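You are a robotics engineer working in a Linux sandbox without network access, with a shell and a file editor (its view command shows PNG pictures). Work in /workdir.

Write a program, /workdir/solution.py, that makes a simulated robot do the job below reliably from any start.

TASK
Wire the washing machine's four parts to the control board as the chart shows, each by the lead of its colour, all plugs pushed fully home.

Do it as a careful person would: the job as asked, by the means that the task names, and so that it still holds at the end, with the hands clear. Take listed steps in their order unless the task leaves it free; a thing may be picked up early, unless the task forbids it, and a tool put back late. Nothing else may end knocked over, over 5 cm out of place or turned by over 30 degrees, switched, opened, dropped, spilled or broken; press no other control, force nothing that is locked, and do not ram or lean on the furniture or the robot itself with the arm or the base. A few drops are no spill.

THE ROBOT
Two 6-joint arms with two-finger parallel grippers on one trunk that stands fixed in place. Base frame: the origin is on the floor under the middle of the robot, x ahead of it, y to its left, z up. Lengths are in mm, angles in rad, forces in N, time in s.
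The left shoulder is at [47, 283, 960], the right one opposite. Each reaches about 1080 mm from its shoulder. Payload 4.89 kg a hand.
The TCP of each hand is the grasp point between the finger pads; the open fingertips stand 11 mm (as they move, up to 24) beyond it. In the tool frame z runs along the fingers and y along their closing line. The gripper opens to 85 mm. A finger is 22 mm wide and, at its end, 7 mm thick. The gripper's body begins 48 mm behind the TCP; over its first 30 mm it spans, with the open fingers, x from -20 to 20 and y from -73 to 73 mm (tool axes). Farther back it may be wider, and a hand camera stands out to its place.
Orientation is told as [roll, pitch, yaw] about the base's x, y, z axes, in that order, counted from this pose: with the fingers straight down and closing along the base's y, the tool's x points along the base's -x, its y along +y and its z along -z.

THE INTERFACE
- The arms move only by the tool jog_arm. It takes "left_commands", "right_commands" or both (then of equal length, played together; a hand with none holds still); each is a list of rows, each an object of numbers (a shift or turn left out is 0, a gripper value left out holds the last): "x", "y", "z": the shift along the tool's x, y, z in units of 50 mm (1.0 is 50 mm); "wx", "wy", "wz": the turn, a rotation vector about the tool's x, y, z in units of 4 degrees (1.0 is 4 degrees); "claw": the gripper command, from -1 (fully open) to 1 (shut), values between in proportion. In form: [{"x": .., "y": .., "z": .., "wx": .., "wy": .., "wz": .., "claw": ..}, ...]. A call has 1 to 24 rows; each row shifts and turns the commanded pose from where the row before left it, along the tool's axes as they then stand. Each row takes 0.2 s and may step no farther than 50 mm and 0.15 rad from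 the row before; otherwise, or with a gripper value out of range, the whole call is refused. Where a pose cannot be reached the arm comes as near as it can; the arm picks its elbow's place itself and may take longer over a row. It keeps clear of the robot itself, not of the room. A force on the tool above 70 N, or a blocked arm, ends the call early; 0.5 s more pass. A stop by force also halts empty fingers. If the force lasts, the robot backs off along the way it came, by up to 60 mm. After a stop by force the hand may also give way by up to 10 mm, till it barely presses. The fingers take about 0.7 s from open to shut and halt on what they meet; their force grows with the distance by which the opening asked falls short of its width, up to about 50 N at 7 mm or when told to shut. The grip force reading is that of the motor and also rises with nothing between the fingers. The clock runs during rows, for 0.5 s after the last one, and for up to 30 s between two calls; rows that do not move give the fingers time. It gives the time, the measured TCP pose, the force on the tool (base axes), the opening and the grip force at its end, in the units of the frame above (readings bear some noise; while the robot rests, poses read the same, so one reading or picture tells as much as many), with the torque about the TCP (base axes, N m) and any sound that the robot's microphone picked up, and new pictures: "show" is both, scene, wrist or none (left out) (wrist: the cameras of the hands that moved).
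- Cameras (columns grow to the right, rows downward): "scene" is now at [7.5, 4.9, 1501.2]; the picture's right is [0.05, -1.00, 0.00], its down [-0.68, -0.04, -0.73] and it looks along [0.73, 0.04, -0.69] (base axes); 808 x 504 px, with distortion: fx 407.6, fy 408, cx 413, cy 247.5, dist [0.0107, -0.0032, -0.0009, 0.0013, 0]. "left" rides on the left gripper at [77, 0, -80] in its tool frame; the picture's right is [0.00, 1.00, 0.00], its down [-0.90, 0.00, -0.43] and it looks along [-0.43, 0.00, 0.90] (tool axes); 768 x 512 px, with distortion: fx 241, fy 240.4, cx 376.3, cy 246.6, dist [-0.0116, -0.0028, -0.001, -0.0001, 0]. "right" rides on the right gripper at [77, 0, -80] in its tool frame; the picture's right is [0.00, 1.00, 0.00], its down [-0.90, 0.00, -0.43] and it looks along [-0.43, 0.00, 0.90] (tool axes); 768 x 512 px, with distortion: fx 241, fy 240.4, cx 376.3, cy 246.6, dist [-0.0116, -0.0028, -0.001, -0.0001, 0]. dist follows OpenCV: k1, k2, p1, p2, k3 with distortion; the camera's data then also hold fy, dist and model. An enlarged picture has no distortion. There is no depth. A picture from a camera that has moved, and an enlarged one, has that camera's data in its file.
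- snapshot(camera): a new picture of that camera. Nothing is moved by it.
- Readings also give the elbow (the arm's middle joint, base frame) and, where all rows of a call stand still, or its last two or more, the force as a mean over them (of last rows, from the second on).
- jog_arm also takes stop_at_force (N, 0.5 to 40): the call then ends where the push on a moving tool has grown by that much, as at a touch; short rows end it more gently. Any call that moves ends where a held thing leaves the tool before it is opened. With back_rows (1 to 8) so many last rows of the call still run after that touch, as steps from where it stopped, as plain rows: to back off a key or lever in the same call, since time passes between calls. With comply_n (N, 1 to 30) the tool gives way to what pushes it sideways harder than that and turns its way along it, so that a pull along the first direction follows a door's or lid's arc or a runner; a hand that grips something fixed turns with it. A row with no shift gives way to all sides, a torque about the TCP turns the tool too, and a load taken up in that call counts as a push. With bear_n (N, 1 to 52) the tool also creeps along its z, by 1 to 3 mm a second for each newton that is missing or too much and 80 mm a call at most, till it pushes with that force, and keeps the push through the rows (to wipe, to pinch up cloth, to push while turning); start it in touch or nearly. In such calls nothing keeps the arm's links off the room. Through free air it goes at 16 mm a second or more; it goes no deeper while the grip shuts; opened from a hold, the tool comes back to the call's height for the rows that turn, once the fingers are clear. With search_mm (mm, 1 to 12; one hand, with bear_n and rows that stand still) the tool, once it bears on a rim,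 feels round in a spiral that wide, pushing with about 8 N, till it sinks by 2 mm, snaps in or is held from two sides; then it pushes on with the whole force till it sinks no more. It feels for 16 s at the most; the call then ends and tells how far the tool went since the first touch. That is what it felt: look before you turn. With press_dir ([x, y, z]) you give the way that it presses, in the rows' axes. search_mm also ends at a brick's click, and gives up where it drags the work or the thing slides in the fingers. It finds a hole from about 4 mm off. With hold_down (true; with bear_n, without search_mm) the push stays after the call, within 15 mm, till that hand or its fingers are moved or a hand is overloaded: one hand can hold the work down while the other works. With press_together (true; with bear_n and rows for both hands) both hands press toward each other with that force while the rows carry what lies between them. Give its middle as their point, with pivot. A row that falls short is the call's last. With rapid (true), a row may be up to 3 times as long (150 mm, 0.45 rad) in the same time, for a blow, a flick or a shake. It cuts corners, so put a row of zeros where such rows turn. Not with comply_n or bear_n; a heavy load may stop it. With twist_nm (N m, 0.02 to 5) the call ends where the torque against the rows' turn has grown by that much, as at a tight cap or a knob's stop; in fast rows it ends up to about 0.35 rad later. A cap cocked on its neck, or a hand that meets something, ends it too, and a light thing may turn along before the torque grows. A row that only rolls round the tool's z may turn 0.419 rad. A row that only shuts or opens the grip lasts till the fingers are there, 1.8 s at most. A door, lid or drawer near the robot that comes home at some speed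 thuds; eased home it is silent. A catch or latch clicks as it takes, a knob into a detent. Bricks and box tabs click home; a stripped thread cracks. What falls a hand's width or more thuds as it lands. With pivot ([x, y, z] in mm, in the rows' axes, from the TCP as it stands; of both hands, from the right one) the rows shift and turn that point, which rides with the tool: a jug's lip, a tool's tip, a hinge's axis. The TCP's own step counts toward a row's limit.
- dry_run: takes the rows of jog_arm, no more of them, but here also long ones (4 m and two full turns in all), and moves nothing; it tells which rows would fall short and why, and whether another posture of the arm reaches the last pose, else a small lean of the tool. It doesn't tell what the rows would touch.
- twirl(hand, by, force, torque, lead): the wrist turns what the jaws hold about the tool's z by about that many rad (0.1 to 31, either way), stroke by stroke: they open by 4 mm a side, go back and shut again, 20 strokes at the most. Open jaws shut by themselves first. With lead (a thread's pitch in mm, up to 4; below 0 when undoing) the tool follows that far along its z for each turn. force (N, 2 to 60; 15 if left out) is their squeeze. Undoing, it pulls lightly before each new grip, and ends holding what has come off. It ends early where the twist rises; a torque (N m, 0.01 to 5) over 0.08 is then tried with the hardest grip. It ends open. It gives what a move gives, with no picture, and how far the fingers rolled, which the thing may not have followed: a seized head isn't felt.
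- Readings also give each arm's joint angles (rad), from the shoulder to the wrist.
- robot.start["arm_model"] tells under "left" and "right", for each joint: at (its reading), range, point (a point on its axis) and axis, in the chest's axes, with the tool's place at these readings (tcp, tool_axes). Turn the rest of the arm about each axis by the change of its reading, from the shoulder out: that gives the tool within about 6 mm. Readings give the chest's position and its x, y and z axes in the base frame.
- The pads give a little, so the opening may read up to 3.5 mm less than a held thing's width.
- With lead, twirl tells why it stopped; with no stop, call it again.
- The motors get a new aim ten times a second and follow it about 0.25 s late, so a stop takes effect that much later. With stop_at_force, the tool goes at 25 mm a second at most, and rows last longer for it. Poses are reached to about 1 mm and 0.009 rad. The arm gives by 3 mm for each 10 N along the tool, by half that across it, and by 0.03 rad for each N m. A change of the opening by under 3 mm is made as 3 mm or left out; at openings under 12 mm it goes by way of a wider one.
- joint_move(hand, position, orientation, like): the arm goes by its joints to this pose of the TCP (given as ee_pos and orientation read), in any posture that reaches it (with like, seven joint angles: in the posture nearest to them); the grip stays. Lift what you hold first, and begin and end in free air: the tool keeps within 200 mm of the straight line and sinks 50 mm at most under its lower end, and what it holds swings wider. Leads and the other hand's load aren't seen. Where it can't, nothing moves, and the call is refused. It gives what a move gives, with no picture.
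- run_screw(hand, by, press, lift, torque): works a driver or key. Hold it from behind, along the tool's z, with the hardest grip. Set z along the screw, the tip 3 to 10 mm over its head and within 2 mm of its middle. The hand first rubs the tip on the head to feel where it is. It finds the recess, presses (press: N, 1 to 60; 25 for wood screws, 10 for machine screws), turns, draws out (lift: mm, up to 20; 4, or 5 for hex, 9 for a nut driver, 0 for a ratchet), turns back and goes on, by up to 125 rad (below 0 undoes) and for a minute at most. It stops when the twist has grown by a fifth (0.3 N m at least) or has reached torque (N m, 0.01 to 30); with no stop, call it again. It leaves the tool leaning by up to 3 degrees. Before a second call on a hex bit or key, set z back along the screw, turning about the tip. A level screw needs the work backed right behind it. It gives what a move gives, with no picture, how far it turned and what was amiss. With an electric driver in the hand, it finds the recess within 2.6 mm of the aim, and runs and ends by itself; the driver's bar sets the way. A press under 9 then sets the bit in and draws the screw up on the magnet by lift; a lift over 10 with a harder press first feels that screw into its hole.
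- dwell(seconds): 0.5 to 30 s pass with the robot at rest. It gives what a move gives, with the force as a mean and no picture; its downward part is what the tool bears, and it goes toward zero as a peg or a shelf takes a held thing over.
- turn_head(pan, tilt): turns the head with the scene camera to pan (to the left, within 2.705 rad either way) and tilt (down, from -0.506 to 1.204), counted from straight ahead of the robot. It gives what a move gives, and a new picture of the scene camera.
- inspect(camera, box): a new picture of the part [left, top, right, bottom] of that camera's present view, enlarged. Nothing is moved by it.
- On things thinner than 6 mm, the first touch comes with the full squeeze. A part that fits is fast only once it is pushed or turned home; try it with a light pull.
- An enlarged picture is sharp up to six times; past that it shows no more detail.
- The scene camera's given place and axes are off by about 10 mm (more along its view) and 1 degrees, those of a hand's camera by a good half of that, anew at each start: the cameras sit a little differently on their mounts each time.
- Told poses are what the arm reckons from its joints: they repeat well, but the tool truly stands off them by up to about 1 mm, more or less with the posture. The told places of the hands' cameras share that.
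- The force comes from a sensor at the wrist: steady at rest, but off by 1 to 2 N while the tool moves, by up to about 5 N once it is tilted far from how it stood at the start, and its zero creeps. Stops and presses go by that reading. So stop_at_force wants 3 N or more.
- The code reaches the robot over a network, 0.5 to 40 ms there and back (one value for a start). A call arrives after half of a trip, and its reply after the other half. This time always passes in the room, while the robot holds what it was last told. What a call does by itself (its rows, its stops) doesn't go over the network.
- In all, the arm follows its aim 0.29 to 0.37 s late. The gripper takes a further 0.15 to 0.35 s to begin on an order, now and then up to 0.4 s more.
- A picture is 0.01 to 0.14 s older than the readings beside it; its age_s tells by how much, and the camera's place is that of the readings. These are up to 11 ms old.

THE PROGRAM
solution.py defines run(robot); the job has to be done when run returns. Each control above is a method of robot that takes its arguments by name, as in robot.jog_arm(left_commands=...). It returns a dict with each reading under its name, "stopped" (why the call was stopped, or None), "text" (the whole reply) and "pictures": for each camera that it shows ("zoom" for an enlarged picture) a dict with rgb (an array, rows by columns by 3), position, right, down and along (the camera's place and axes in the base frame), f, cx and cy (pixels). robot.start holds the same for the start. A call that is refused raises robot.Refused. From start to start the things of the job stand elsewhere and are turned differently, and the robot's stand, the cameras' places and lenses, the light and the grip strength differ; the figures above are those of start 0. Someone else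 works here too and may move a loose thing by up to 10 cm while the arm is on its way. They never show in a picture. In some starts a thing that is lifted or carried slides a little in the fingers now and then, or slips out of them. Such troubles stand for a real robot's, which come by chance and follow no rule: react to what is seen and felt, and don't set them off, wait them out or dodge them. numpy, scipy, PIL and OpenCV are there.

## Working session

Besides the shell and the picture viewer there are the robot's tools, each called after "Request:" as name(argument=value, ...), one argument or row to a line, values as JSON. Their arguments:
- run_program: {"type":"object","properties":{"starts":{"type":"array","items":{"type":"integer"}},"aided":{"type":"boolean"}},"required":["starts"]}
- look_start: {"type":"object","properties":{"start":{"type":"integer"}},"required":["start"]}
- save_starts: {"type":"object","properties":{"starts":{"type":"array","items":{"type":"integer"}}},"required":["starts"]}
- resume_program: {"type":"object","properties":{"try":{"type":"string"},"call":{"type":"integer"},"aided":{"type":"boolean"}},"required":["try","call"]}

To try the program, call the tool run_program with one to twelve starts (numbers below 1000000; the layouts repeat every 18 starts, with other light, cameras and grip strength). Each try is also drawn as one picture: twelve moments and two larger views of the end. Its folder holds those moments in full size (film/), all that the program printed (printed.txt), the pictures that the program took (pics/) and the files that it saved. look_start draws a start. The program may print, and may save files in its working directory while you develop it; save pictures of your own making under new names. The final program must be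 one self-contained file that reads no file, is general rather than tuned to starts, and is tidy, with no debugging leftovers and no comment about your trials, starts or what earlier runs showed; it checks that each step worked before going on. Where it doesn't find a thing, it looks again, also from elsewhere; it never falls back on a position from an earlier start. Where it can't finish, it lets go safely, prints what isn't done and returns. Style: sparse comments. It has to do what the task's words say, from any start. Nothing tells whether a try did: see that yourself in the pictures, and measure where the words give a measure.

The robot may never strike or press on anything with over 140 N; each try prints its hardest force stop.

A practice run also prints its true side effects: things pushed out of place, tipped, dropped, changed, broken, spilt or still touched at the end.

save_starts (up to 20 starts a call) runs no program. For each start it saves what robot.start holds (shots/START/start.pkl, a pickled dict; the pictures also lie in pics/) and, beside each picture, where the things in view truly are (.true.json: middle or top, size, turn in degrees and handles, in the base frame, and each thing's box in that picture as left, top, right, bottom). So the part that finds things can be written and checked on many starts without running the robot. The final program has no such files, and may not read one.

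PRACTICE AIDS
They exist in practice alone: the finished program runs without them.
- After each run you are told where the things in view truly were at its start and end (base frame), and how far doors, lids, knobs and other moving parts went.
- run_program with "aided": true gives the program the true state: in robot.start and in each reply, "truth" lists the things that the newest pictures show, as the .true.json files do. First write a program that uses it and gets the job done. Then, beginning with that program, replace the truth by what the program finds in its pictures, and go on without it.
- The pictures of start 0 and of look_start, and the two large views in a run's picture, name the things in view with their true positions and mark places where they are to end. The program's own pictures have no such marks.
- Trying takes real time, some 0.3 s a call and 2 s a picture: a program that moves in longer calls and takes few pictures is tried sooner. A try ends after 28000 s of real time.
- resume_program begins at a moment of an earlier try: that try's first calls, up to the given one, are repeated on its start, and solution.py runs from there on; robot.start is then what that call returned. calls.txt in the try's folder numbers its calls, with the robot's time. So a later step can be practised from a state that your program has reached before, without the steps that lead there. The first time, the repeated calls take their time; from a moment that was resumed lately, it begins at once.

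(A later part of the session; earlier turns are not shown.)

View /workdir/v/a.png

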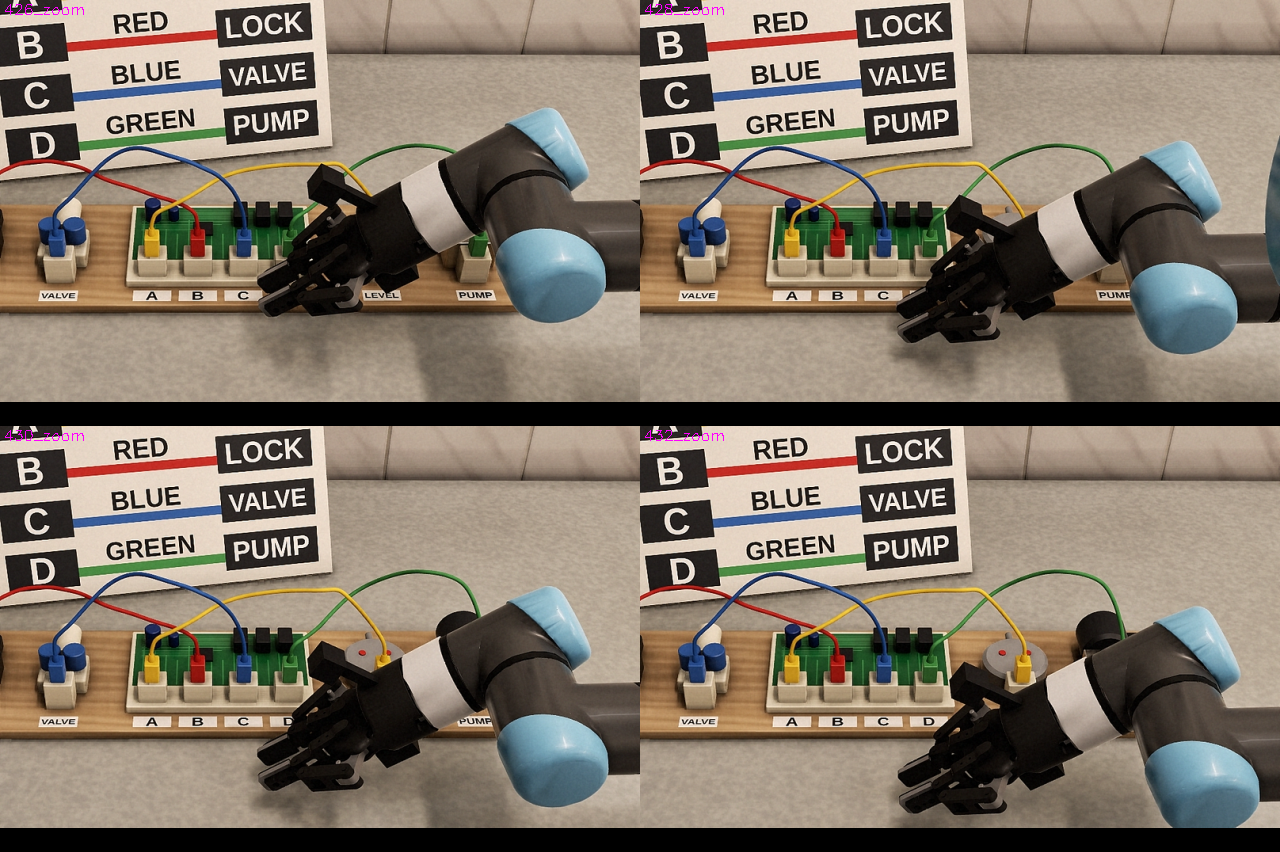

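```bash
cd /workdir && cat build.sh && wc -l src/*.py && cat src/a_geom.py src/b_vision.py
```

```text
#!/bin/bash
cd /workdir; cat src/*.py > solution.py; [ "$1" = final ] || cat dev/debug.py >> solution.py; python3 -m py_compile solution.py; rm -rf __pycache__
  123 src/a_geom.py
  373 src/b_vision.py
  138 src/c_arm.py
  233 src/d_cell.py
  305 src/e_plan.py
  133 src/f_look.py
  238 src/g_job.py
 1543 total
"""Wires a washing machine's four parts to the control board, as the chart on the table shows.

The plugs lie flat and the sockets face up, so each plug is gripped with the hand leaning over its
cable, tipped nose down and pushed home with the hand leaning the other way.
Lengths are in mm, angles in rad, forces in N.
"""
import collections
import itertools
import math

import cv2
import numpy as np
from scipy.optimize import least_squares, linear_sum_assignment
from scipy.spatial import cKDTree
from scipy.spatial.transform import Rotation

X, Y, Z = np.eye(3)
DEG = math.pi / 180

# Plug axes: toward the nose, across the wide side, across the thin side; origin in the body's middle.
BODY = np.array([12.0, 9.0, 7.5])
EDGE_RADIUS = 1.5
NOSE = np.array([23.2, 5.9, 4.05])
NOSE_END = np.array([25.0, 5.3, 2.0])
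NOSE_TIP = NOSE_END[0]
NOSE_LENGTH = NOSE_TIP - BODY[0]

# From plug to plug: a lead lying on the table, and one that stands up from a socket.
LEAD_LENGTH = 348.0
LEAD_SPAN = 278.0

# Panel axes: away from the robot, along the row of sockets, up; origin amid the sockets' tops.
SOCKET_ROW = np.array([275.0, 170.0, 72.0, 24.0, -24.0, -72.0, -170.0, -270.0])
BOARD_SOCKETS = (2, 3, 4, 5)
PART_SOCKETS = (0, 1, 6, 7)
SOCKET_OVER_TABLE = 47.0
SOCKET_OVER_PANEL = 35.0
BENCH_HEIGHT = 750.0
PANEL_FRONT = -47.0
PANEL_END = 336.0

# A plug is carried with its middle this high over the table, and waits this far before its socket.
CARRY_HEIGHT = 80.0
GATE = -95.0

FINGER_TIP = 23.5
FINGER_HALF_WIDTH = 11.0

# Hue range in degrees and least saturation.
COLOURS = {"red": (-25, 17, 0.5), "yellow": (39, 72, 0.52), "green": (95, 165, 0.33), "blue": (205, 245, 0.4)}


class Trouble(Exception):
    """A step didn't work out."""


def unit(v):
    return v / np.linalg.norm(v)


def wrap(angle):
    return (angle + math.pi) % (2 * math.pi) - math.pi


def turned(rotvec):
    return Rotation.from_rotvec(rotvec).as_matrix()


def rotvec_of(matrix):
    return Rotation.from_matrix(matrix).as_rotvec()


def level(angle):
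    return np.array([math.cos(angle), math.sin(angle), 0.0])


def bearing(v):
    return math.atan2(v[1], v[0])


def angle_about(axis, a, b):
    return math.atan2(axis @ np.cross(a, b), a @ b - (a @ axis) * (b @ axis))


def tool_axes(heading, tilt):
    """Hand with its camera on the side `heading`; a positive tilt swings the fingers to that side."""
    x = level(heading) * math.cos(tilt) + Z * math.sin(tilt)
    z = level(heading) * math.sin(tilt) - Z * math.cos(tilt)
    return np.column_stack([x, np.cross(z, x), z])


def heading_of(axes):
    return math.atan2(axes[0, 1], -axes[1, 1])


class Pose:
    """A place and three axes (the columns of R)."""

    def __init__(self, p, R):
        self.p, self.R = np.asarray(p, float), np.asarray(R, float)

    def __matmul__(self, other):
        return Pose(self.at(other.p), self.R @ other.R)

    def at(self, local):
        return self.p + np.asarray(local, float) @ self.R.T

    def local(self, point):
        return (np.asarray(point, float) - self.p) @ self.R

    def inverse(self):
        return Pose(-self.p @ self.R, self.R.T)

    def shifted(self, by):
        return Pose(self.p + by, self.R)


def grid(a, b):
    return np.stack(np.broadcast_arrays(a[:, None], b[None, :], 0.0), -1)


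def span(half, step):
    return np.arange(-half, half + step / 2, step)


class View:
    """A picture with its camera. `mount` corrects the told camera pose, `balance` the colour cast."""

    def __init__(self, picture, mount=np.zeros(6), balance=np.ones(3)):
        self.rgb, self.balance = picture["rgb"], balance
        u, _, vt = np.linalg.svd(np.array([picture["right"], picture["down"], picture["along"]], float).T)
        self.told = Pose(picture["position"], u @ vt)
        self.focal = np.array([picture["f"], picture.get("fy", picture["f"])])
        self.centre = np.array([picture["cx"], picture["cy"]])
        self.dist = np.array(picture.get("dist", np.zeros(5)), float)
        self.size = np.array(self.rgb.shape[1::-1])
        self.remount(mount)

    def remount(self, mount):
        self.pose = self.told @ Pose(mount[:3], turned(mount[3:]))
        return self

    def _distort(self, n):
        k1, k2, p1, p2, k3 = self.dist
        x, y = n[..., 0], n[..., 1]
        r = np.minimum(x * x + y * y, 5.0)
        gain = 1 + r * (k1 + r * (k2 + r * k3))
        return np.stack([x * gain + 2 * p1 * x * y + p2 * (r + 2 * x * x),
                         y * gain + p1 * (r + 2 * y * y) + 2 * p2 * x * y], -1)

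    def project(self, points):
        c = self.pose.local(points)
        n = np.clip(c[..., :2] / np.maximum(c[..., 2:], 1e-3), -5, 5)
        return self._distort(n) * self.focal + self.centre

    def sees(self, points):
        pixel = self.project(points)
        return ((pixel >= 0) & (pixel <= self.size - 1)).all(-1)

    def ray(self, pixel):
        seen = (np.asarray(pixel, float) - self.centre) / self.focal
        n = seen.copy()
        for _ in range(6):
            n += seen - self._distort(n)
        return unit(self.pose.R @ np.append(n, 1.0))

    def colours(self):
        return (self.rgb * self.balance).astype(np.float32)

    def sample(self, points):
        pixel = self.project(points).astype(np.float32)
        return cv2.remap(self.colours(), pixel[..., 0], pixel[..., 1], cv2.INTER_LINEAR)


def colour_mask(image, colour):
    low, high, saturation = COLOURS[colour]
    hue, sat, value = cv2.split(cv2.cvtColor(image, cv2.COLOR_RGB2HSV))
    return (((hue - low) % 360 < high - low) & (sat > saturation) & (sat * value > 7)).astype(np.uint8)


def disc(radius):
    size = 2 * max(1, round(radius)) + 1
    return cv2.getStructuringElement(cv2.MORPH_ELLIPSE, (size, size))


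def hole_match(view, frame, half_u, half_v, step, blur):
    """How much each place of the frame's plane looks like a socket's black hole in its white top."""
    u, v = span(10, step), span(12, step)
    hole = np.outer(np.clip((6.5 - abs(u)) / step + 0.5, 0, 1), np.clip((4.7 - abs(v)) / step + 0.5, 0, 1))
    template = cv2.GaussianBlur((1 - hole).astype(np.float32), (0, 0), blur / step)
    image = view.sample(frame.at(grid(span(half_u + 10, step), span(half_v + 12, step)))).mean(-1)
    return cv2.matchTemplate(image, template, cv2.TM_CCOEFF_NORMED)


def find_hole(view, frame, reach):
    """The pixel of the hole near the frame's origin, or None."""
    step = 0.25
    if not view.sees(frame.p):
        return None
    match = hole_match(view, frame, reach, reach, step, 0.6)
    i, j = np.unravel_index(match.argmax(), match.shape)
    if match[i, j] < 0.88 or not (0 < i < len(match) - 1 and 0 < j < len(match) - 1):
        return None
    peak = [k + (m[0] - m[2]) / (2 * (m[0] + m[2] - 2 * m[1]))
            for k, m in ((i, match[i - 1:i + 2, j]), (j, match[i, j - 1:j + 2]))]
    return view.project(frame.at([peak[0] * step - reach, peak[1] * step - reach, 0]))


def find_socket_row(view, frame, half_u, half_v, yaw_range, scale_range, blur):
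    """The panel's frame from the pattern of its holes; their spacing gives the height."""
    match = np.maximum(hole_match(view, frame, half_u, half_v, 1.0, blur), 0) ** 4
    match = cv2.resize(cv2.dilate(match, np.ones((3, 5), np.uint8)), None, fx=0.5, fy=0.5, interpolation=cv2.INTER_AREA)
    pad, (rows, cols) = 180, match.shape
    padded = np.pad(match, pad)
    best = (0,)
    for yaw, scale in itertools.product(span(yaw_range, 0.6 * DEG), 1 + span(scale_range, 0.01)):
        shifts = pad + np.rint(np.outer(SOCKET_ROW * scale / 2, level(yaw + math.pi / 2)[:2])).astype(int)
        total = sum(padded[i:i + rows, j:j + cols] for i, j in shifts)
        i, j = np.unravel_index(total.argmax(), total.shape)
        if total[i, j] > best[0]:
            best = (total[i, j], yaw, scale, frame.at([2 * i + 0.5 - half_u, 2 * j + 0.5 - half_v, 0]))
    if best[0] < 3:
        return None
    _, yaw, scale, middle = best
    return Pose(view.pose.p + (middle - view.pose.p) / scale, turned(Z * yaw) @ frame.R)


def along_sight(view, point, normal, through):
    """Where the line of sight to a point meets a plane."""
    sight = point - view.pose.p
    return view.pose.p + sight * ((through - view.pose.p) @ normal) / (sight @ normal)


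def ray_miss(view, pixel, point):
    """By how much a pixel's ray misses a point, across the picture."""
    ray, offset = view.ray(pixel), point - view.pose.p
    return (offset - ray * (offset @ ray)) @ view.pose.R[:, :2]


def mount_prior(mount):
    return np.r_[mount[:3] * 0.05, mount[3:] * 25]


def chart_text(brightness, region):
    """The white writing in one of the chart's black fields, upright and cropped."""
    outline = cv2.convexHull(cv2.findNonZero(region))[:, 0].astype(np.float32)
    corners = outline[[np.argmax(outline @ d) for d in ((-1, -1), (1, -1), (1, 1), (-1, 1))]]
    width, height = 160, 80
    warp = cv2.getPerspectiveTransform(corners, np.float32([[0, 0], [width, 0], [width, height], [0, height]]))
    field = cv2.warpPerspective(brightness, warp, (width, height))[5:-5, 4:-4]
    ink = cv2.findNonZero((field > (field.min() + field.max()) / 2).astype(np.uint8))
    x, y, w, h = cv2.boundingRect(ink)
    return field[y:y + h, x:x + w]


def read_chart(view):
    """For each colour whose bar joins two black fields: the writing at the bar's left and right."""
    image = cv2.GaussianBlur(view.colours(), (0, 0), 0.7)
    brightness = image.max(-1)
    dark = (brightness < 0.33 * np.percentile(brightness, 95)).astype(np.uint8)
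    fields = cv2.connectedComponents(dark)[1]
    rows = {}
    for colour in COLOURS:
        count, labels, stats, _ = cv2.connectedComponentsWithStats(colour_mask(image, colour) & (1 - dark))
        for k in sorted(range(1, count), key=lambda k: -stats[k, cv2.CC_STAT_AREA])[:6]:
            ys, xs = np.nonzero(labels == k)
            length = np.ptp(xs)
            if length < 40 or not 0.03 < len(xs) / length ** 2 < 0.15:
                continue
            line = np.polyfit(xs, ys, 1)
            ends = []
            for end, way in ((xs.min(), -1), (xs.max(), 1)):
                x = np.rint(end + way * np.linspace(1, 0.08 * length, 8))
                hit = fields[np.clip(np.rint(np.polyval(line, x)), 0, len(dark) - 1).astype(int),
                             np.clip(x, 0, dark.shape[1] - 1).astype(int)]
                region = (fields == np.bincount(hit[hit > 0], minlength=1).argmax()).astype(np.uint8)
                if hit.any() and 0.04 < region.sum() / length ** 2 < 0.3:
                    ends.append(chart_text(brightness, region))
            if len(ends) == 2:
                rows[colour] = ends
                break
    return rows


def text_likeness(text, label):
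    """How well writing from the chart fits a label, which is sampled at 3 pixels a mm."""
    best = -1.0
    for height, width in itertools.product(range(15, 40, 2), range(16, 112, 2)):
        if 0.5 < (width / height) / (text.shape[1] / text.shape[0]) < 1.7:
            template = cv2.resize(text, (width, height), interpolation=cv2.INTER_AREA)
            template = cv2.copyMakeBorder(template, 3, 3, 5, 5, cv2.BORDER_CONSTANT, value=float(text.min()))
            best = max(best, cv2.matchTemplate(-label, template, cv2.TM_CCOEFF_NORMED).max())
    return best


class Patch:
    """The part of a picture around a point, laid on a plane square to the line of sight."""

    def __init__(self, view, centre, half, step):
        self.eye, self.half, self.step = view.pose.p, half, step
        self.range = np.linalg.norm(centre - self.eye)
        z = unit(centre - self.eye)
        x = unit(np.cross(view.pose.R[:, 1], z))
        self.plane = Pose(centre, np.column_stack([x, np.cross(z, x), z]))
        self.image = view.sample(self.plane.at(grid(span(half, step), span(half, step))))

    def pixels(self, points):
        c = (points - self.eye) @ self.plane.R
        return (c[..., :2] * self.range / c[..., 2:] + self.half) / self.step

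    def nearest(self, pixels):
        return np.moveaxis(np.clip(np.rint(pixels), 0, len(self.image) - 1).astype(int), -1, 0)


class Silhouette(Patch):
    """The outline of one colour: rough, but it draws a fit in from far off."""

    scales, tolerance, sees_nose = (4, 3, 2, 2, 1.5, 1.5, 1, 1, 1, 1, 1), 1.2, False

    def __init__(self, view, centre, colour, half=45.0, step=0.3):
        super().__init__(view, centre, half, step)
        mask = cv2.morphologyEx(colour_mask(cv2.GaussianBlur(self.image, (0, 0), 0.8), colour), cv2.MORPH_CLOSE, disc(0.6 / step))
        mask = cv2.morphologyEx(mask, cv2.MORPH_OPEN, disc(0.6 / step))
        outside, inside = (np.minimum(cv2.distanceTransform(m, cv2.DIST_L2, 5), 500) for m in (1 - mask, mask))
        self.distance = cv2.GaussianBlur(np.where(mask, 0.5 - inside, outside - 0.5) * step, (0, 0), 1.0)
        self.slope = np.dstack(np.gradient(self.distance, step)) @ self.plane.R[:, :2].T

    def thick_spots(self):
        """Rays through the middles of patches that are too thick to be cable, the nearest first."""
        count, _, _, middles = cv2.connectedComponentsWithStats((self.distance < -4.8).astype(np.uint8))
        spots = sorted((m[::-1] * self.step - self.half for m in middles[1:count]), key=np.linalg.norm)
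        return [unit(self.plane.at([u, v, 0]) - self.eye) for u, v in spots]

    def misses(self, points, normals):
        i, j = self.nearest(self.pixels(points))
        return self.distance[i, j], self.slope[i, j], abs(self.distance[i, j]), 1.0


class Edges(Patch):
    """Straight edges of any colour, sorted by their direction: exact, but only from near by."""

    scales, tolerance, sees_nose = (1.5, 1.5, 1, 1, 0.7, 0.7, 0.5, 0.5, 0.35, 0.35, 0.25, 0.25, 0.25), 0.35, True
    DIRECTIONS = 12

    def __init__(self, view, centre, half=36.0):
        super().__init__(view, centre, half, max(0.14, np.linalg.norm(centre - view.pose.p) / view.focal[0]))
        shades = np.log(self.image + 15)
        places = np.indices(shades.shape[:2]).transpose(1, 2, 0).astype(np.float32)
        taps = grid(span(10, 1), span(10, 1))
        self.closest = []
        for k in range(self.DIRECTIONS):
            normal = level(k * math.pi / self.DIRECTIONS)
            across, along = taps @ normal, taps @ np.cross(Z, normal)
            kernel = across * np.exp(-(across / 1.6) ** 2 - (along / 6) ** 2)
            contrast = np.linalg.norm(cv2.filter2D(shades, -1, 2 * kernel / abs(kernel).sum()), axis=-1)
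            before, after = (cv2.remap(contrast, (places + way * normal[:2])[..., ::-1].astype(np.float32), None,
                                       cv2.INTER_LINEAR, borderMode=cv2.BORDER_REPLICATE) for way in (-1, 1))
            faint = 4 * np.median(contrast) + 0.01
            crest = (contrast > np.maximum(before, after)) & (contrast > faint)
            crest[0, 0] = True
            shift = (after - before) / np.maximum(4 * contrast - 2 * before - 2 * after, 1e-6)
            edges = np.dstack([places + shift[..., None] * normal[:2], contrast / (contrast + 0.08)])[crest]
            labels = cv2.distanceTransformWithLabels(np.uint8(~crest), cv2.DIST_L2, 5, labelType=cv2.DIST_LABEL_PIXEL)[1]
            self.closest.append(edges[labels - 1])
        self.closest = np.array(self.closest, np.float32)

    def misses(self, points, normals):
        pixels, flat = self.pixels(points), normals @ self.plane.R[:, :2]
        direction = np.rint(np.arctan2(flat[..., 1], flat[..., 0]) * self.DIRECTIONS / math.pi).astype(int)
        edge = self.closest[(direction % self.DIRECTIONS, *self.nearest(pixels))]
        offset = (pixels - edge[..., :2]) * self.step
        return (offset * flat).sum(-1), normals, np.linalg.norm(offset, axis=-1), edge[..., 2]


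def plug_edges():
    """Points along the plug's edges, the normals of the two faces at each, its radius and its part."""
    core, rows = BODY - EDGE_RADIUS, []
    for (i, j, k), a, b in itertools.product(((0, 1, 2), (1, 0, 2), (2, 0, 1)), (-1, 1), (-1, 1)):
        first, second = np.eye(3)[j] * a, np.eye(3)[k] * b
        rows += [(core * (np.eye(3)[i] * t + first + second), first, second, EDGE_RADIUS, "body")
                 for t in np.linspace(-0.85, 0.85, 6)]
    for s in (-1, 1):
        bevel = unit(np.array([NOSE[2] - NOSE_END[2], 0, s * (NOSE_END[0] - NOSE[0])]))
        rows += [([x, y, s * NOSE[2]], Y * np.sign(y), Z * s, 0, "nose") for x in (14.5, 18, 21.5) for y in (-NOSE[1], NOSE[1])]
        rows += [([NOSE[0], y, s * NOSE[2]], Z * s, bevel, 0, "nose") for y in (-4, 0, 4)]
        rows += [([NOSE_END[0], y, s * NOSE_END[2]], bevel, X, 0, "nose") for y in (-3, 3)]
        rows += [([NOSE_END[0], s * NOSE_END[1], z], Y * s, X, 0, "nose") for z in (-1, 1)]
        rows += [([x, 0, 0], Y, Z, s * radius, "sleeve") for x, radius in ((-15, 3.5), (-17, 3.18), (-19, 2.85))]
    return [np.array(column) for column in zip(*rows)]


EDGE_POINTS, FACE_A, FACE_B, EDGE_RADII, EDGE_PARTS = plug_edges()
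PLUG_BOXES = ((0.6 - BODY, BODY - 0.6), ([0, 0.2 - NOSE[1], 0.2 - NOSE[2]], NOSE - 0.2), ([-30, -1.9, -1.9], [0, 1.9, 1.9]))


def visible_edges(patch, p, R):
    """For many plug poses, in the plug's axes: the edges' points, their normals across the sight, their weights."""
    sight = np.einsum("nij,ni->nj", R, patch.eye - p)[:, None] - EDGE_POINTS + 1e-6
    sight /= np.linalg.norm(sight, axis=-1, keepdims=True)
    a, b = (sight * FACE_A).sum(-1), (sight * FACE_B).sum(-1)
    normals = (FACE_B * a[..., None] - FACE_A * b[..., None]) * np.sign(a)[..., None]
    normals /= np.linalg.norm(normals, axis=-1, keepdims=True)
    points = EDGE_POINTS + normals * EDGE_RADII[:, None]
    shown = np.where(EDGE_PARTS == "body", a * b < 0, (np.maximum(a, b) > 0) & patch.sees_nose) | (EDGE_PARTS == "sleeve")
    for low, high in PLUG_BOXES:
        near, far = (low - points) / sight, (high - points) / sight
        shown &= np.maximum(np.minimum(near, far).max(-1), 0) > np.maximum(near, far).min(-1)
    return points, normals, shown * np.minimum(np.hypot(a, b), 1)


def fit_plug(patches, guesses, slack, axes=np.eye(3), trust=1.0):
    """Fits the plug's edges from each guess; returns the poses with the share of edge that fits, the best first.

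    `slack` is how far a pose may stray from its guess, along and about `axes`. Each of several
    pictures may also be a little out of place.
    """
    p, R = np.array([g.p for g in guesses]), np.array([g.R for g in guesses])
    play = np.full(3 * len(patches), 0.4 if len(patches) > 1 else 0.01)
    basis = np.kron(np.eye(2 + len(patches)), axes)
    stiffness = basis @ np.diag((0.3 / np.r_[slack, play]) ** 2) @ basis.T
    damping = np.diag(np.r_[1, 1, 1, 100, 100, 100, 10 + 0 * play]) * 0.02
    strayed = np.zeros((len(p), len(basis)))
    for count, scale in enumerate(patches[0].scales):
        if count % 2 == 0:
            models = [visible_edges(patch, p, R) for patch in patches]
        normal = stiffness + damping * scale ** 2 + 0 * strayed[..., None]
        slope, share = strayed @ stiffness, 0
        for k, (patch, (points, normals, shown)) in enumerate(zip(patches, models)):
            columns = np.r_[0:6, 6 + 3 * k:9 + 3 * k]
            arms, shown = points @ R.transpose(0, 2, 1), shown * trust
            error, gradient, distance, strength = patch.misses((p + strayed[:, columns[6:]])[:, None] + arms,
                                                               normals @ R.transpose(0, 2, 1))
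            jacobian = np.concatenate([gradient, np.cross(arms, gradient), gradient], -1)
            weighted = (jacobian * (shown * strength / (1 + (distance / scale) ** 2) ** 2)[..., None]).transpose(0, 2, 1)
            normal[:, columns[:, None], columns] += weighted @ jacobian
            slope[:, columns] += (weighted @ error[..., None])[..., 0]
            share += (shown * strength * np.exp(-(distance / patch.tolerance) ** 2)).sum(1) / np.maximum(shown.sum(1), 15)
        change = -np.linalg.solve(normal, slope[..., None])[..., 0]
        strayed += change
        p, R = p + change[:, :3], turned(change[:, 3:6]) @ R
    share = share / len(patches) - 0.015 * (strayed[:, 6:] ** 2).sum(1)
    return [(Pose(p[k], R[k]), share[k]) for k in np.argsort(-share)]


def plug_axes(yaw, pitch, roll):
    return Rotation.from_euler("xyz", [roll, -pitch, yaw]).as_matrix()


def closest_point(eyes, rays):
    across = [np.eye(3) - np.outer(r, r) for r in rays]
    point = np.linalg.solve(sum(across) + 1e-9 * np.eye(3), sum(a @ e for a, e in zip(across, eyes)))
    return point, max(np.linalg.norm(a @ (point - e)) for a, e in zip(across, eyes))


def jittered(fits, by):
    return [pose.shifted(pose.R @ step) for pose, _ in fits for step in np.vstack([np.zeros(3), by * np.eye(3), -by * np.eye(3)])]


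def fit_loose_plug(views, middle, colour, table):
    """A plug's pose near `middle` and the share of its edges that fit; it most likely lies flat."""
    outlines, edges = [Silhouette(view, middle, colour) for view in views], [Edges(view, middle) for view in views]
    yaws, flat, free = np.arange(0, 360, 20) * DEG, [30, 30, 0.5, 0.01, 0.01, 1], [30, 30, 30, 1, 1, 1]
    guesses = [Pose([*middle[:2], table + height], plug_axes(yaw, 0, roll))
               for yaw in yaws for roll, height in ((0, BODY[2]), (90 * DEG, BODY[1]))]
    rough = [pose.shifted(way) for pose, _ in fit_plug(outlines, guesses, flat)[:8] for way in (0, X, -X, Y, -Y)]
    lying = fit_plug(edges, rough, flat)[0]
    guesses = [Pose(middle, plug_axes(yaw, pitch * DEG, roll * DEG))
               for yaw in yaws for pitch in (-70, -35, 0, 35, 70) for roll in (0, 45, 90, 135)]
    propped = fit_plug(edges, jittered(fit_plug(outlines, guesses, free)[:30] + [lying], 1.0), free)[0]
    return propped if propped[1] > lying[1] + 0.05 else lying


def locate_plug(views, near, colour, table, plausible):
    """The pose and fit of a loose plug seen in several views, at a place that is `plausible`."""
    rough = [Silhouette(view, near, colour, 70.0, 0.4) for view in views]
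    best, tried = (None, 0.0), []
    for pair in itertools.combinations(rough, 2):
        for rays in itertools.product(*(s.thick_spots()[:3] for s in pair)):
            middle, miss = closest_point([s.eye for s in pair], rays)
            if miss < 5 and best[1] < 0.5 and plausible(middle) and all(np.linalg.norm(middle - place) > 15 for place in tried):
                tried.append(middle)
                best = max(best, fit_loose_plug(views, middle, colour, table), key=lambda fit: fit[1])
    return best


def find_crossings(masks):
    """The upper colour, the lower colour and the pixel wherever one lead cuts another's outline in two."""
    found = []
    for lower, mask in masks.items():
        count, labels, stats, _ = cv2.connectedComponentsWithStats(mask)
        pieces = [np.uint8(labels == k) for k in range(1, count) if stats[k, cv2.CC_STAT_AREA] > 40]
        gaps = np.uint8(sum((cv2.dilate(piece, disc(9)) for piece in pieces), 0 * mask) > 1)
        for upper in sorted(set(masks) - {lower}):
            _, _, stats, middles = cv2.connectedComponentsWithStats(gaps & masks[upper])
            found += [(upper, lower, (round(y), round(x))) for (x, y), area in zip(middles[1:], stats[1:, cv2.CC_STAT_AREA]) if area > 8]
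    return found
```

```bash
cd /workdir && cat src/c_arm.py src/d_cell.py
```

```text
class Linkage:
    """Inverse kinematics of one arm, in the posture that it starts in."""

    def __init__(self, start, name):
        model, joints = start["arm_model"][name], [0, 1, 3, 4, 5, 6]
        chest = Pose(start["chest position"], np.array(start["chest axes"]).T)
        self.rest, self.limits = np.array(model["at"])[joints], np.array(model["range"])[joints]
        points = chest.at(np.array(model["point"])[joints])
        axes = [unit(chest.R @ model["axis"][j]) for j in joints]
        tool = chest @ Pose(model["tcp"], np.array(model["tool_axes"]).T)
        wrist = tool.p + tool.R[:, 2] * ((points[4] - tool.p) @ tool.R[:, 2])
        self.base, self.hand_length = points[0], np.linalg.norm(tool.p - wrist)
        self.offset, self.knuckle = (wrist - self.base) @ axes[1], (wrist - points[3]) @ axes[4]
        self.upper, self.fore = (np.linalg.norm(np.cross(points[k + 1] - points[k], axes[1])) for k in (1, 2))
        self.branch = np.sign(axes[4] @ np.cross(axes[1], tool.R[:, 2]))
        self.signs = np.sign([axes[0] @ Z, 1, axes[2] @ axes[1], axes[3] @ axes[1], 1, axes[5] @ tool.R[:, 2]])
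        self.rest_angles = self._angles(tool)[0]

    def _angles(self, pose):
        x, _, z = pose.R.T
        wrist = pose.p - z * self.hand_length
        out = wrist - self.base
        swing = bearing(out) - math.asin(np.clip(self.offset / math.hypot(out[0], out[1]), -1, 1))
        ahead, pivot = level(swing), level(swing + math.pi / 2)
        bend_axis = self.branch * unit(np.cross(pivot, z))
        knuckle = wrist - bend_axis * self.knuckle
        forward, up = (knuckle - self.base) @ ahead, knuckle[2] - self.base[2]
        length = math.hypot(forward, up)
        elbow = math.acos(np.clip((length ** 2 - self.upper ** 2 - self.fore ** 2) / (2 * self.upper * self.fore), -1, 1))
        shoulder = math.atan2(forward, up) - math.atan2(self.fore * math.sin(elbow), self.upper + self.fore * math.cos(elbow))
        angles = [swing, shoulder, elbow, angle_about(pivot, Z, bend_axis) - shoulder - elbow,
                  angle_about(bend_axis, pivot, z), angle_about(z, bend_axis, x)]
        return np.array(angles), self.upper + self.fore - length, np.array([wrist, knuckle, knuckle - pivot * self.offset])

    def solve(self, pose):
        """Joint angles, spare reach (below 0 where the pose can't be had) and the wrist's three housings."""
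        angles, spare, housings = self._angles(pose)
        middle = self.limits.mean(1)
        joints = middle + wrap(self.rest + self.signs * (angles - self.rest_angles) - middle)
        if (abs(joints - middle) > np.ptp(self.limits, axis=1) / 2 - 0.04).any() or abs(math.sin(joints[4])) < 0.3:
            spare = -1.0
        return joints, spare, housings


def hand_spheres(opening):
    """The hand as spheres (x, y, z, radius) in the tool's axes."""
    spheres = [(0, 0, -100, 42), (0, 0, -135, 42), (83, 0, -90, 19), (55, 0, -105, 10), (0, 0, -62, 20)]
    spheres += [(-48, y, z, 10) for y in (-10, 10) for z in (-88, -118)]
    for side in (-1, 1):
        gap = opening / 2
        spheres += [(x, side * (gap + 3.5), z, 3.5) for x in (-7.5, 7.5) for z in (FINGER_TIP - 3.5, 13, 6, -1, -8)]
        spheres += [(x, side * (gap + 9), z, 4) for x in (-4, 4) for z in (6, -2)]
        spheres += [(0, side * (gap + 12), -18, 13), (0, side * (gap + 21), -38, 17), (0, side * (gap / 4 + 43.5), -62, 20)]
    return np.array(spheres, float)


def fingertip_corners(tool):
    """The two corners of the fingers' ends, midway between the fingers, the lower one first."""
    corners = tool.at([[side * FINGER_HALF_WIDTH, 0, FINGER_TIP] for side in (-1, 1)])
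    return corners[np.argsort(corners[:, 2])]


def spin_between(a, b):
    return wrap(heading_of(b) - heading_of(a))


def between(a, b, spin, step, angle):
    """Poses from a to b, turning by `spin` about the vertical on the way."""
    rest = rotvec_of(turned(-Z * spin) @ b.R @ a.R.T)
    count = max(1, math.ceil(max(np.linalg.norm(b.p - a.p) / step, math.hypot(spin, np.linalg.norm(rest)) / angle)))
    return [Pose(a.p + (b.p - a.p) * t, turned(Z * spin * t) @ turned(rest * t) @ a.R) for t in np.arange(1, count + 1) / count]


def line(a, b, step):
    return between(a, b, spin_between(a.R, b.R), step, 0.09)


class Arm:
    """Moves one arm and keeps track of its commanded pose."""

    def __init__(self, robot, name):
        self.robot, self.name, self.reply = robot, name, robot.start
        self.side = 1 if name == "left" else -1
        self.linkage = Linkage(robot.start, name)
        self.aim, self.heard_snap = self.pose, False

    @property
    def pose(self):
        R = Rotation.from_euler("xyz", self.reply[f"{self.name}_orientation"]).as_matrix()
        return Pose(self.reply[f"{self.name}_ee_pos"], R @ tool_axes(math.pi, 0))

    @property
    def opening(self):
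        return self.reply[f"{self.name}_opening"]

    @property
    def holds_plug(self):
        return 2 * BODY[2] - 2 < self.opening < 2 * BODY[1] + 2

    def send(self, rows, **options):
        self.reply = self.robot.jog_arm(**{f"{self.name}_commands": rows}, **options)
        self.heard_snap |= any(line.startswith("heard") and ("snap" in line or "click" in line)
                               for line in self.reply["text"].splitlines())
        if self.reply["stopped"]:
            self.aim = self.pose
        return not self.reply["stopped"]

    def follow(self, poses, **options):
        """Goes through the poses, one to a row; False if the arm was stopped."""
        for first in range(0, len(poses), 24):
            rows = []
            for pose in poses[first:first + 24]:
                step = self.aim.inverse() @ pose
                values = np.r_[step.p / 50, rotvec_of(step.R) / (4 * DEG)]
                rows.append(dict(zip(("x", "y", "z", "wx", "wy", "wz"), map(float, values))))
                self.aim = pose
            if not self.send(rows, **options):
                return False
        return True

    def travel(self, poses, **options):
        """Follows poses through free air and comes to rest; further steps count from where the tool then is."""
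        went = self.follow(poses + poses[-1:] * 2, **options)
        self.aim = self.pose
        return went

    def press_down(self, force, rows=5, **options):
        self.send([{}] * rows, bear_n=force, press_dir=[float(v) for v in self.aim.R.T @ -Z], **options)
        self.aim = self.pose

    def open_to(self, opening):
        self.send([{"claw": float(1 - opening / 42.5)}])

    def shut(self):
        self.open_to(0)
        return self.opening


class Cell:
    """The robot's cameras, and what they have shown of the panel and the chart."""

    def __init__(self, robot):
        self.robot = robot
        self.arms = [Arm(robot, "left"), Arm(robot, "right")]
        self.lenses = {name: View(picture) for name, picture in robot.start["pictures"].items()}
        self.brackets = {arm.name: arm.pose.inverse() @ self.lenses[arm.name].told for arm in self.arms}
        self.mounts = {name: np.zeros(6) for name in self.lenses}
        self.balances = {name: np.ones(3) for name in self.lenses}
        self.panel = self.holes = None
        self.table_edge = -900.0
        self.plugged = {}

    @property
    def table(self):
        return self.panel.p[2] - SOCKET_OVER_TABLE

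    @property
    def cruise(self):
        """A height at which the hand passes over everything; plugged leads arch up high."""
        return (BENCH_HEIGHT if self.panel is None else self.table) + (225 if self.plugged else 160)

    def socket(self, index):
        return Pose(self.holes[index], self.panel.R)

    def snapshot(self, camera):
        return View(self.robot.snapshot(camera=camera)["pictures"][camera], self.mounts[camera], self.balances[camera])

    def zoom(self, camera, points, margin):
        """An enlarged picture that holds the points with `margin` mm around them."""
        lens = self.lenses[camera]
        for arm in self.arms:
            if arm.name == camera:
                lens.told = arm.pose @ self.brackets[camera]
        around = np.reshape(points, (-1, 1, 3)) + margin * np.vstack([np.eye(3), -np.eye(3)])
        pixels = lens.remount(self.mounts[camera]).project(around.reshape(-1, 3))
        low, high = pixels.min(0), pixels.max(0)
        size = lens.size * np.clip(((high - low) / lens.size).max(), 1 / 6, 0.95)
        corner = np.clip((low + high - size) / 2, 0, lens.size - size)
        reply = self.robot.inspect(camera=camera, box=[int(v) for v in (*corner, *(corner + size))])
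        return View(reply["pictures"]["zoom"], self.mounts[camera], self.balances[camera])

    def obstacles(self):
        """Boxes (u0, u1, v0, v1, top) in the panel's axes: table, panel, board, parts, chart, sockets, plugs."""
        boxes = [(self.table_edge, 900, -1500, 1500, -SOCKET_OVER_TABLE),
                 (PANEL_FRONT, 122, -PANEL_END, PANEL_END, -SOCKET_OVER_PANEL),
                 (-23, 105, -96, 96, -22), (65, 105, -96, 96, 2), (135, 900, -1500, 1500, 330)]
        for k, v in enumerate(SOCKET_ROW):
            boxes.append((-12, 12, v - 15, v + 15, 0))
            if k in PART_SOCKETS:
                boxes.append((14, 115, v - 38, v + 38, 2))
            if k in self.plugged:
                boxes += [(-9, 9, v - 7.5, v + 7.5, 25), (-4, 4, v - 4, v + 4, 36)]
        return np.array(boxes, float)

    def clearance(self, centres, radii):
        if self.panel is None:
            return (centres[:, 2] - radii).min() - BENCH_HEIGHT - 2 * SOCKET_OVER_TABLE
        u, v, z = self.panel.local(centres).T[..., None]
        u0, u1, v0, v1, top = self.obstacles().T
        gaps = np.stack([np.maximum(u0 - u, u - u1), np.maximum(v0 - v, v - v1), z - top])
        return (np.linalg.norm(np.maximum(gaps, 0), axis=0).min(1) - radii).min()

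    def spare_reach(self, arm, pose, spheres, margin):
        """The arm's spare reach at a pose; below 0 where it can't get there or comes too near to something."""
        _, spare, housings = arm.linkage.solve(pose)
        if spare < 0 or self.clearance(np.vstack([pose.at(spheres[:, :3]), housings]), np.r_[spheres[:, 3], 62, 62, 62]) < margin:
            return -1.0
        return spare

    def passable(self, arm, poses, spheres, margin):
        joints = np.array([arm.linkage.solve(pose)[0] for pose in poses])
        return abs(np.diff(joints, axis=0)).max() < 1 and all(self.spare_reach(arm, p, spheres, margin) > 2 for p in poses[1:])

    def leg(self, arm, a, b, margin):
        """A straight stretch that the empty hand can follow, turning either way round, or None."""
        short = spin_between(a.R, b.R)
        for spin in (short, short - math.copysign(2 * math.pi, short)):
            poses = between(a, b, spin, 36.0, 0.13)
            if self.passable(arm, [a] + poses, hand_spheres(arm.opening), margin):
                return poses
        return None

    def route(self, arm, goal):
        """Poses that lead the empty hand up, across and down to the goal, or None."""
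        def stations(pose):
            for pull, upright in itertools.product((0, 60, 140), (False, True)):
                place = np.r_[pose.p[:2] + pull * unit(arm.linkage.base[:2] - pose.p[:2]), max(self.cruise, pose.p[2])]
                yield Pose(place, tool_axes(heading_of(pose.R), 0) if upright else pose.R)

        ups = enumerate(self.leg(arm, arm.aim, station, -3) for station in stations(arm.aim))
        downs = enumerate((station, self.leg(arm, station, goal, 0)) for station in stations(goal))
        for (_, up), (_, (station, down)) in sorted(itertools.product(ups, downs), key=lambda pair: pair[0][0] + pair[1][0]):
            across = up and down and self.leg(arm, up[-1], station, 8)
            if across:
                return up + across + down
        return None

    def fly(self, arm, goal, beyond=None):
        poses = self.route(arm, goal)
        if poses is None or not arm.travel(poses + (line(goal, beyond, 15.0) if beyond else [])):
            raise Trouble(f"the {arm.name} hand can't get to {np.round(goal.p)}")

    def park(self, arm):
        place = Pose([500, arm.side * 520, BENCH_HEIGHT + 250], tool_axes(math.pi, 0))
        if np.linalg.norm(arm.aim.p - place.p) > 10:
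            self.fly(arm, place)

    def use(self, arm):
        """Gets the other arm out of the way."""
        self.park(self.arms[arm.side > 0])

    def within_reach(self, arm, pose):
        """The pose, drawn toward the shoulder as far as need be."""
        for _ in range(40):
            if arm.linkage.solve(pose)[1] > 20:
                break
            pose = pose.shifted(np.r_[10 * unit(arm.linkage.base[:2] - pose.p[:2]), 0])
        return pose

    def even_out_colours(self, camera, view):
        """Takes the colour cast from the grey table in front of the panel."""
        spots = self.panel.at(grid(np.arange(-150, -60, 3.0), span(300, 3.0)) - Z * SOCKET_OVER_TABLE)
        grey = np.median(view.sample(spots)[view.sees(spots)], axis=0) / view.balance
        self.balances[camera] = grey.mean() / grey

    def find_panel(self):
        bench = Pose([850, 0, BENCH_HEIGHT + SOCKET_OVER_TABLE], np.eye(3))
        for pan, tilt in ((None, None), (0.0, 0.75), (0.3, 0.75), (-0.3, 0.75)):
            if pan is not None:
                self.lenses["scene"] = View(self.robot.turn_head(pan=pan, tilt=tilt)["pictures"]["scene"])
            view = self.zoom("scene", [bench.at([u, v, 0]) for u in (-150, 150) for v in (-450, 450)], 30)
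            row = find_socket_row(view, bench, 250, 620, 18 * DEG, 0.09, 1.2)
            if row is not None:
                self.panel = Pose(along_sight(view, row.p, Z, bench.p), row.R)
                return
        raise Trouble("the panel isn't in sight")

    def adjust(self, sightings):
        """Fits the holes' places and the hand cameras' mounts to all sightings of the holes."""
        names = [arm.name for arm in self.arms]

        def errors(x):
            holes, mounts = x[12:].reshape(-1, 3), dict(zip(names, x[:12].reshape(2, 6)))
            misses = [ray_miss(view.remount(mounts[name]), pixel, holes[k]) for name, view, k, pixel in sightings]
            offsets = holes - holes.mean(0)
            row = (offsets - np.outer(SOCKET_ROW - SOCKET_ROW.mean(), level(bearing(SOCKET_ROW @ offsets)))).ravel()
            return np.concatenate(misses + [mount_prior(m) for m in mounts.values()] + [row])

        x = least_squares(errors, np.concatenate([self.mounts[n] for n in names] + [self.holes.ravel()]), loss="soft_l1").x
        self.mounts.update(zip(names, x[:12].reshape(2, 6)))
        self.holes = x[12:].reshape(-1, 3)
        along = level(bearing(SOCKET_ROW @ (self.holes - self.holes.mean(0))))
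        self.panel = Pose(self.holes.mean(0) - along * SOCKET_ROW.mean(), np.column_stack([np.cross(along, Z), along, Z]))

    def survey(self):
        """Looks at the holes from all round with both hands; returns the pictures of the labels."""
        sightings, labels = [], {}
        for arm in self.arms:
            s, seen = arm.side, 0
            for u, v, up, heading, tilt in ((-30, 110, 150, 180, 0), (0, 60, 110, 90, -30), (-20, 200, 110, 90, 25),
                                            (-30, 190, 100, 180, -25), (-10, 130, 110, 270, 0), (-30, 130, 105, 180, 5)):
                axes = self.panel.R @ tool_axes(s * heading * DEG, tilt * DEG)
                self.fly(arm, self.within_reach(arm, Pose(self.panel.at([u, s * v, up]), axes)))
                view = self.snapshot(arm.name)
                if self.holes is None:
                    found = find_socket_row(view, self.panel, 90, 380, 5 * DEG, 0.24, 0.8)
                    found = found and (find_socket_row(view, found, 30, 330, 2 * DEG, 0.06, 0.8) or found)
                    if found is None:
                        continue
                    self.panel, self.holes = found, found.at(np.outer(SOCKET_ROW, Y))
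                pixels = {k: find_hole(view, self.socket(k), 14) for k in range(len(SOCKET_ROW))}
                new = [(arm.name, view, k, pixel) for k, pixel in pixels.items() if pixel is not None]
                if not seen and new:
                    self.even_out_colours(arm.name, view)
                sightings += new
                seen += len(new)
                if len(sightings) >= 4:
                    self.adjust(sightings)
            if seen < 10:
                raise Trouble(f"the {arm.name} camera doesn't show the sockets")
            for pair in ((0, 1), (2, 3)) if s > 0 else ((4, 5), (6, 7)):
                spots = {k: self.socket(k).shifted(self.panel.R @ [-33, 0, -SOCKET_OVER_PANEL]) for k in pair}
                view = self.zoom(arm.name, [spot.p for spot in spots.values()], 30)
                for k, spot in spots.items():
                    labels[k] = view.sample(spot.at(-grid(span(10, 1 / 3), span(22, 1 / 3)))).max(-1)
            self.park(arm)
        return labels

    def align_scene_camera(self):
        view = self.zoom("scene", self.holes, 60)
        self.even_out_colours("scene", view)
        row = find_socket_row(view, self.panel, 70, 360, 4 * DEG, 0.09, 1.2)
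        if row is None:
            raise Trouble("the head camera doesn't show the sockets")
        pixels = view.project(row.at(np.outer(SOCKET_ROW, Y)))
        for _ in range(2):
            def errors(mount):
                misses = [ray_miss(view.remount(mount), p, hole) for p, hole in zip(pixels, self.holes)]
                return np.concatenate(misses + [mount_prior(mount)])

            self.mounts["scene"] = least_squares(errors, self.mounts["scene"], loss="soft_l1").x
            view.remount(self.mounts["scene"])
            exact = [find_hole(view, self.socket(k), 6) for k in range(len(SOCKET_ROW))]
            pixels = [p if e is None else e for p, e in zip(pixels, exact)]

    def find_table_edge(self):
        """Notes how far the table reaches toward the robot, from where its top gives way to its darker side."""
        us = np.arange(-400, -100, 1.0)
        places = self.panel.at(grid(us, span(300, 3.0)) - Z * SOCKET_OVER_TABLE)
        shades = np.median(self.zoom("scene", places[::299, ::200], 10).sample(places).mean(-1), axis=1)
        steps = abs(np.gradient(cv2.GaussianBlur(shades[:, None], (0, 0), 2)[:, 0]))
        self.table_edge = us[np.nonzero(steps > 0.6 * steps.max())[0][-1]] - 2

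    def read_wiring(self, labels):
        """For each colour, its socket on the board and its part's socket."""
        for middle, half in ((0, 300), (120, 250), (-120, 250), (0, 480)):
            corners = [self.panel.at([u, middle + v, z]) for u, z in ((150, -30), (330, 240)) for v in (-half, half)]
            rows = read_chart(self.zoom("scene", corners, 0))
            if len(rows) < len(COLOURS):
                continue
            columns = []
            for side, sockets in enumerate((BOARD_SOCKETS, PART_SOCKETS)):
                likeness = np.array([[text_likeness(rows[c][side], labels[k]) for k in sockets] for c in COLOURS])
                order = linear_sum_assignment(-likeness)
                if likeness[order].mean() > 0.6:
                    columns.append([sockets[k] for k in order[1]])
            if len(columns) == 2:
                return dict(zip(COLOURS, zip(*columns)))
        raise Trouble("the chart can't be read")
```

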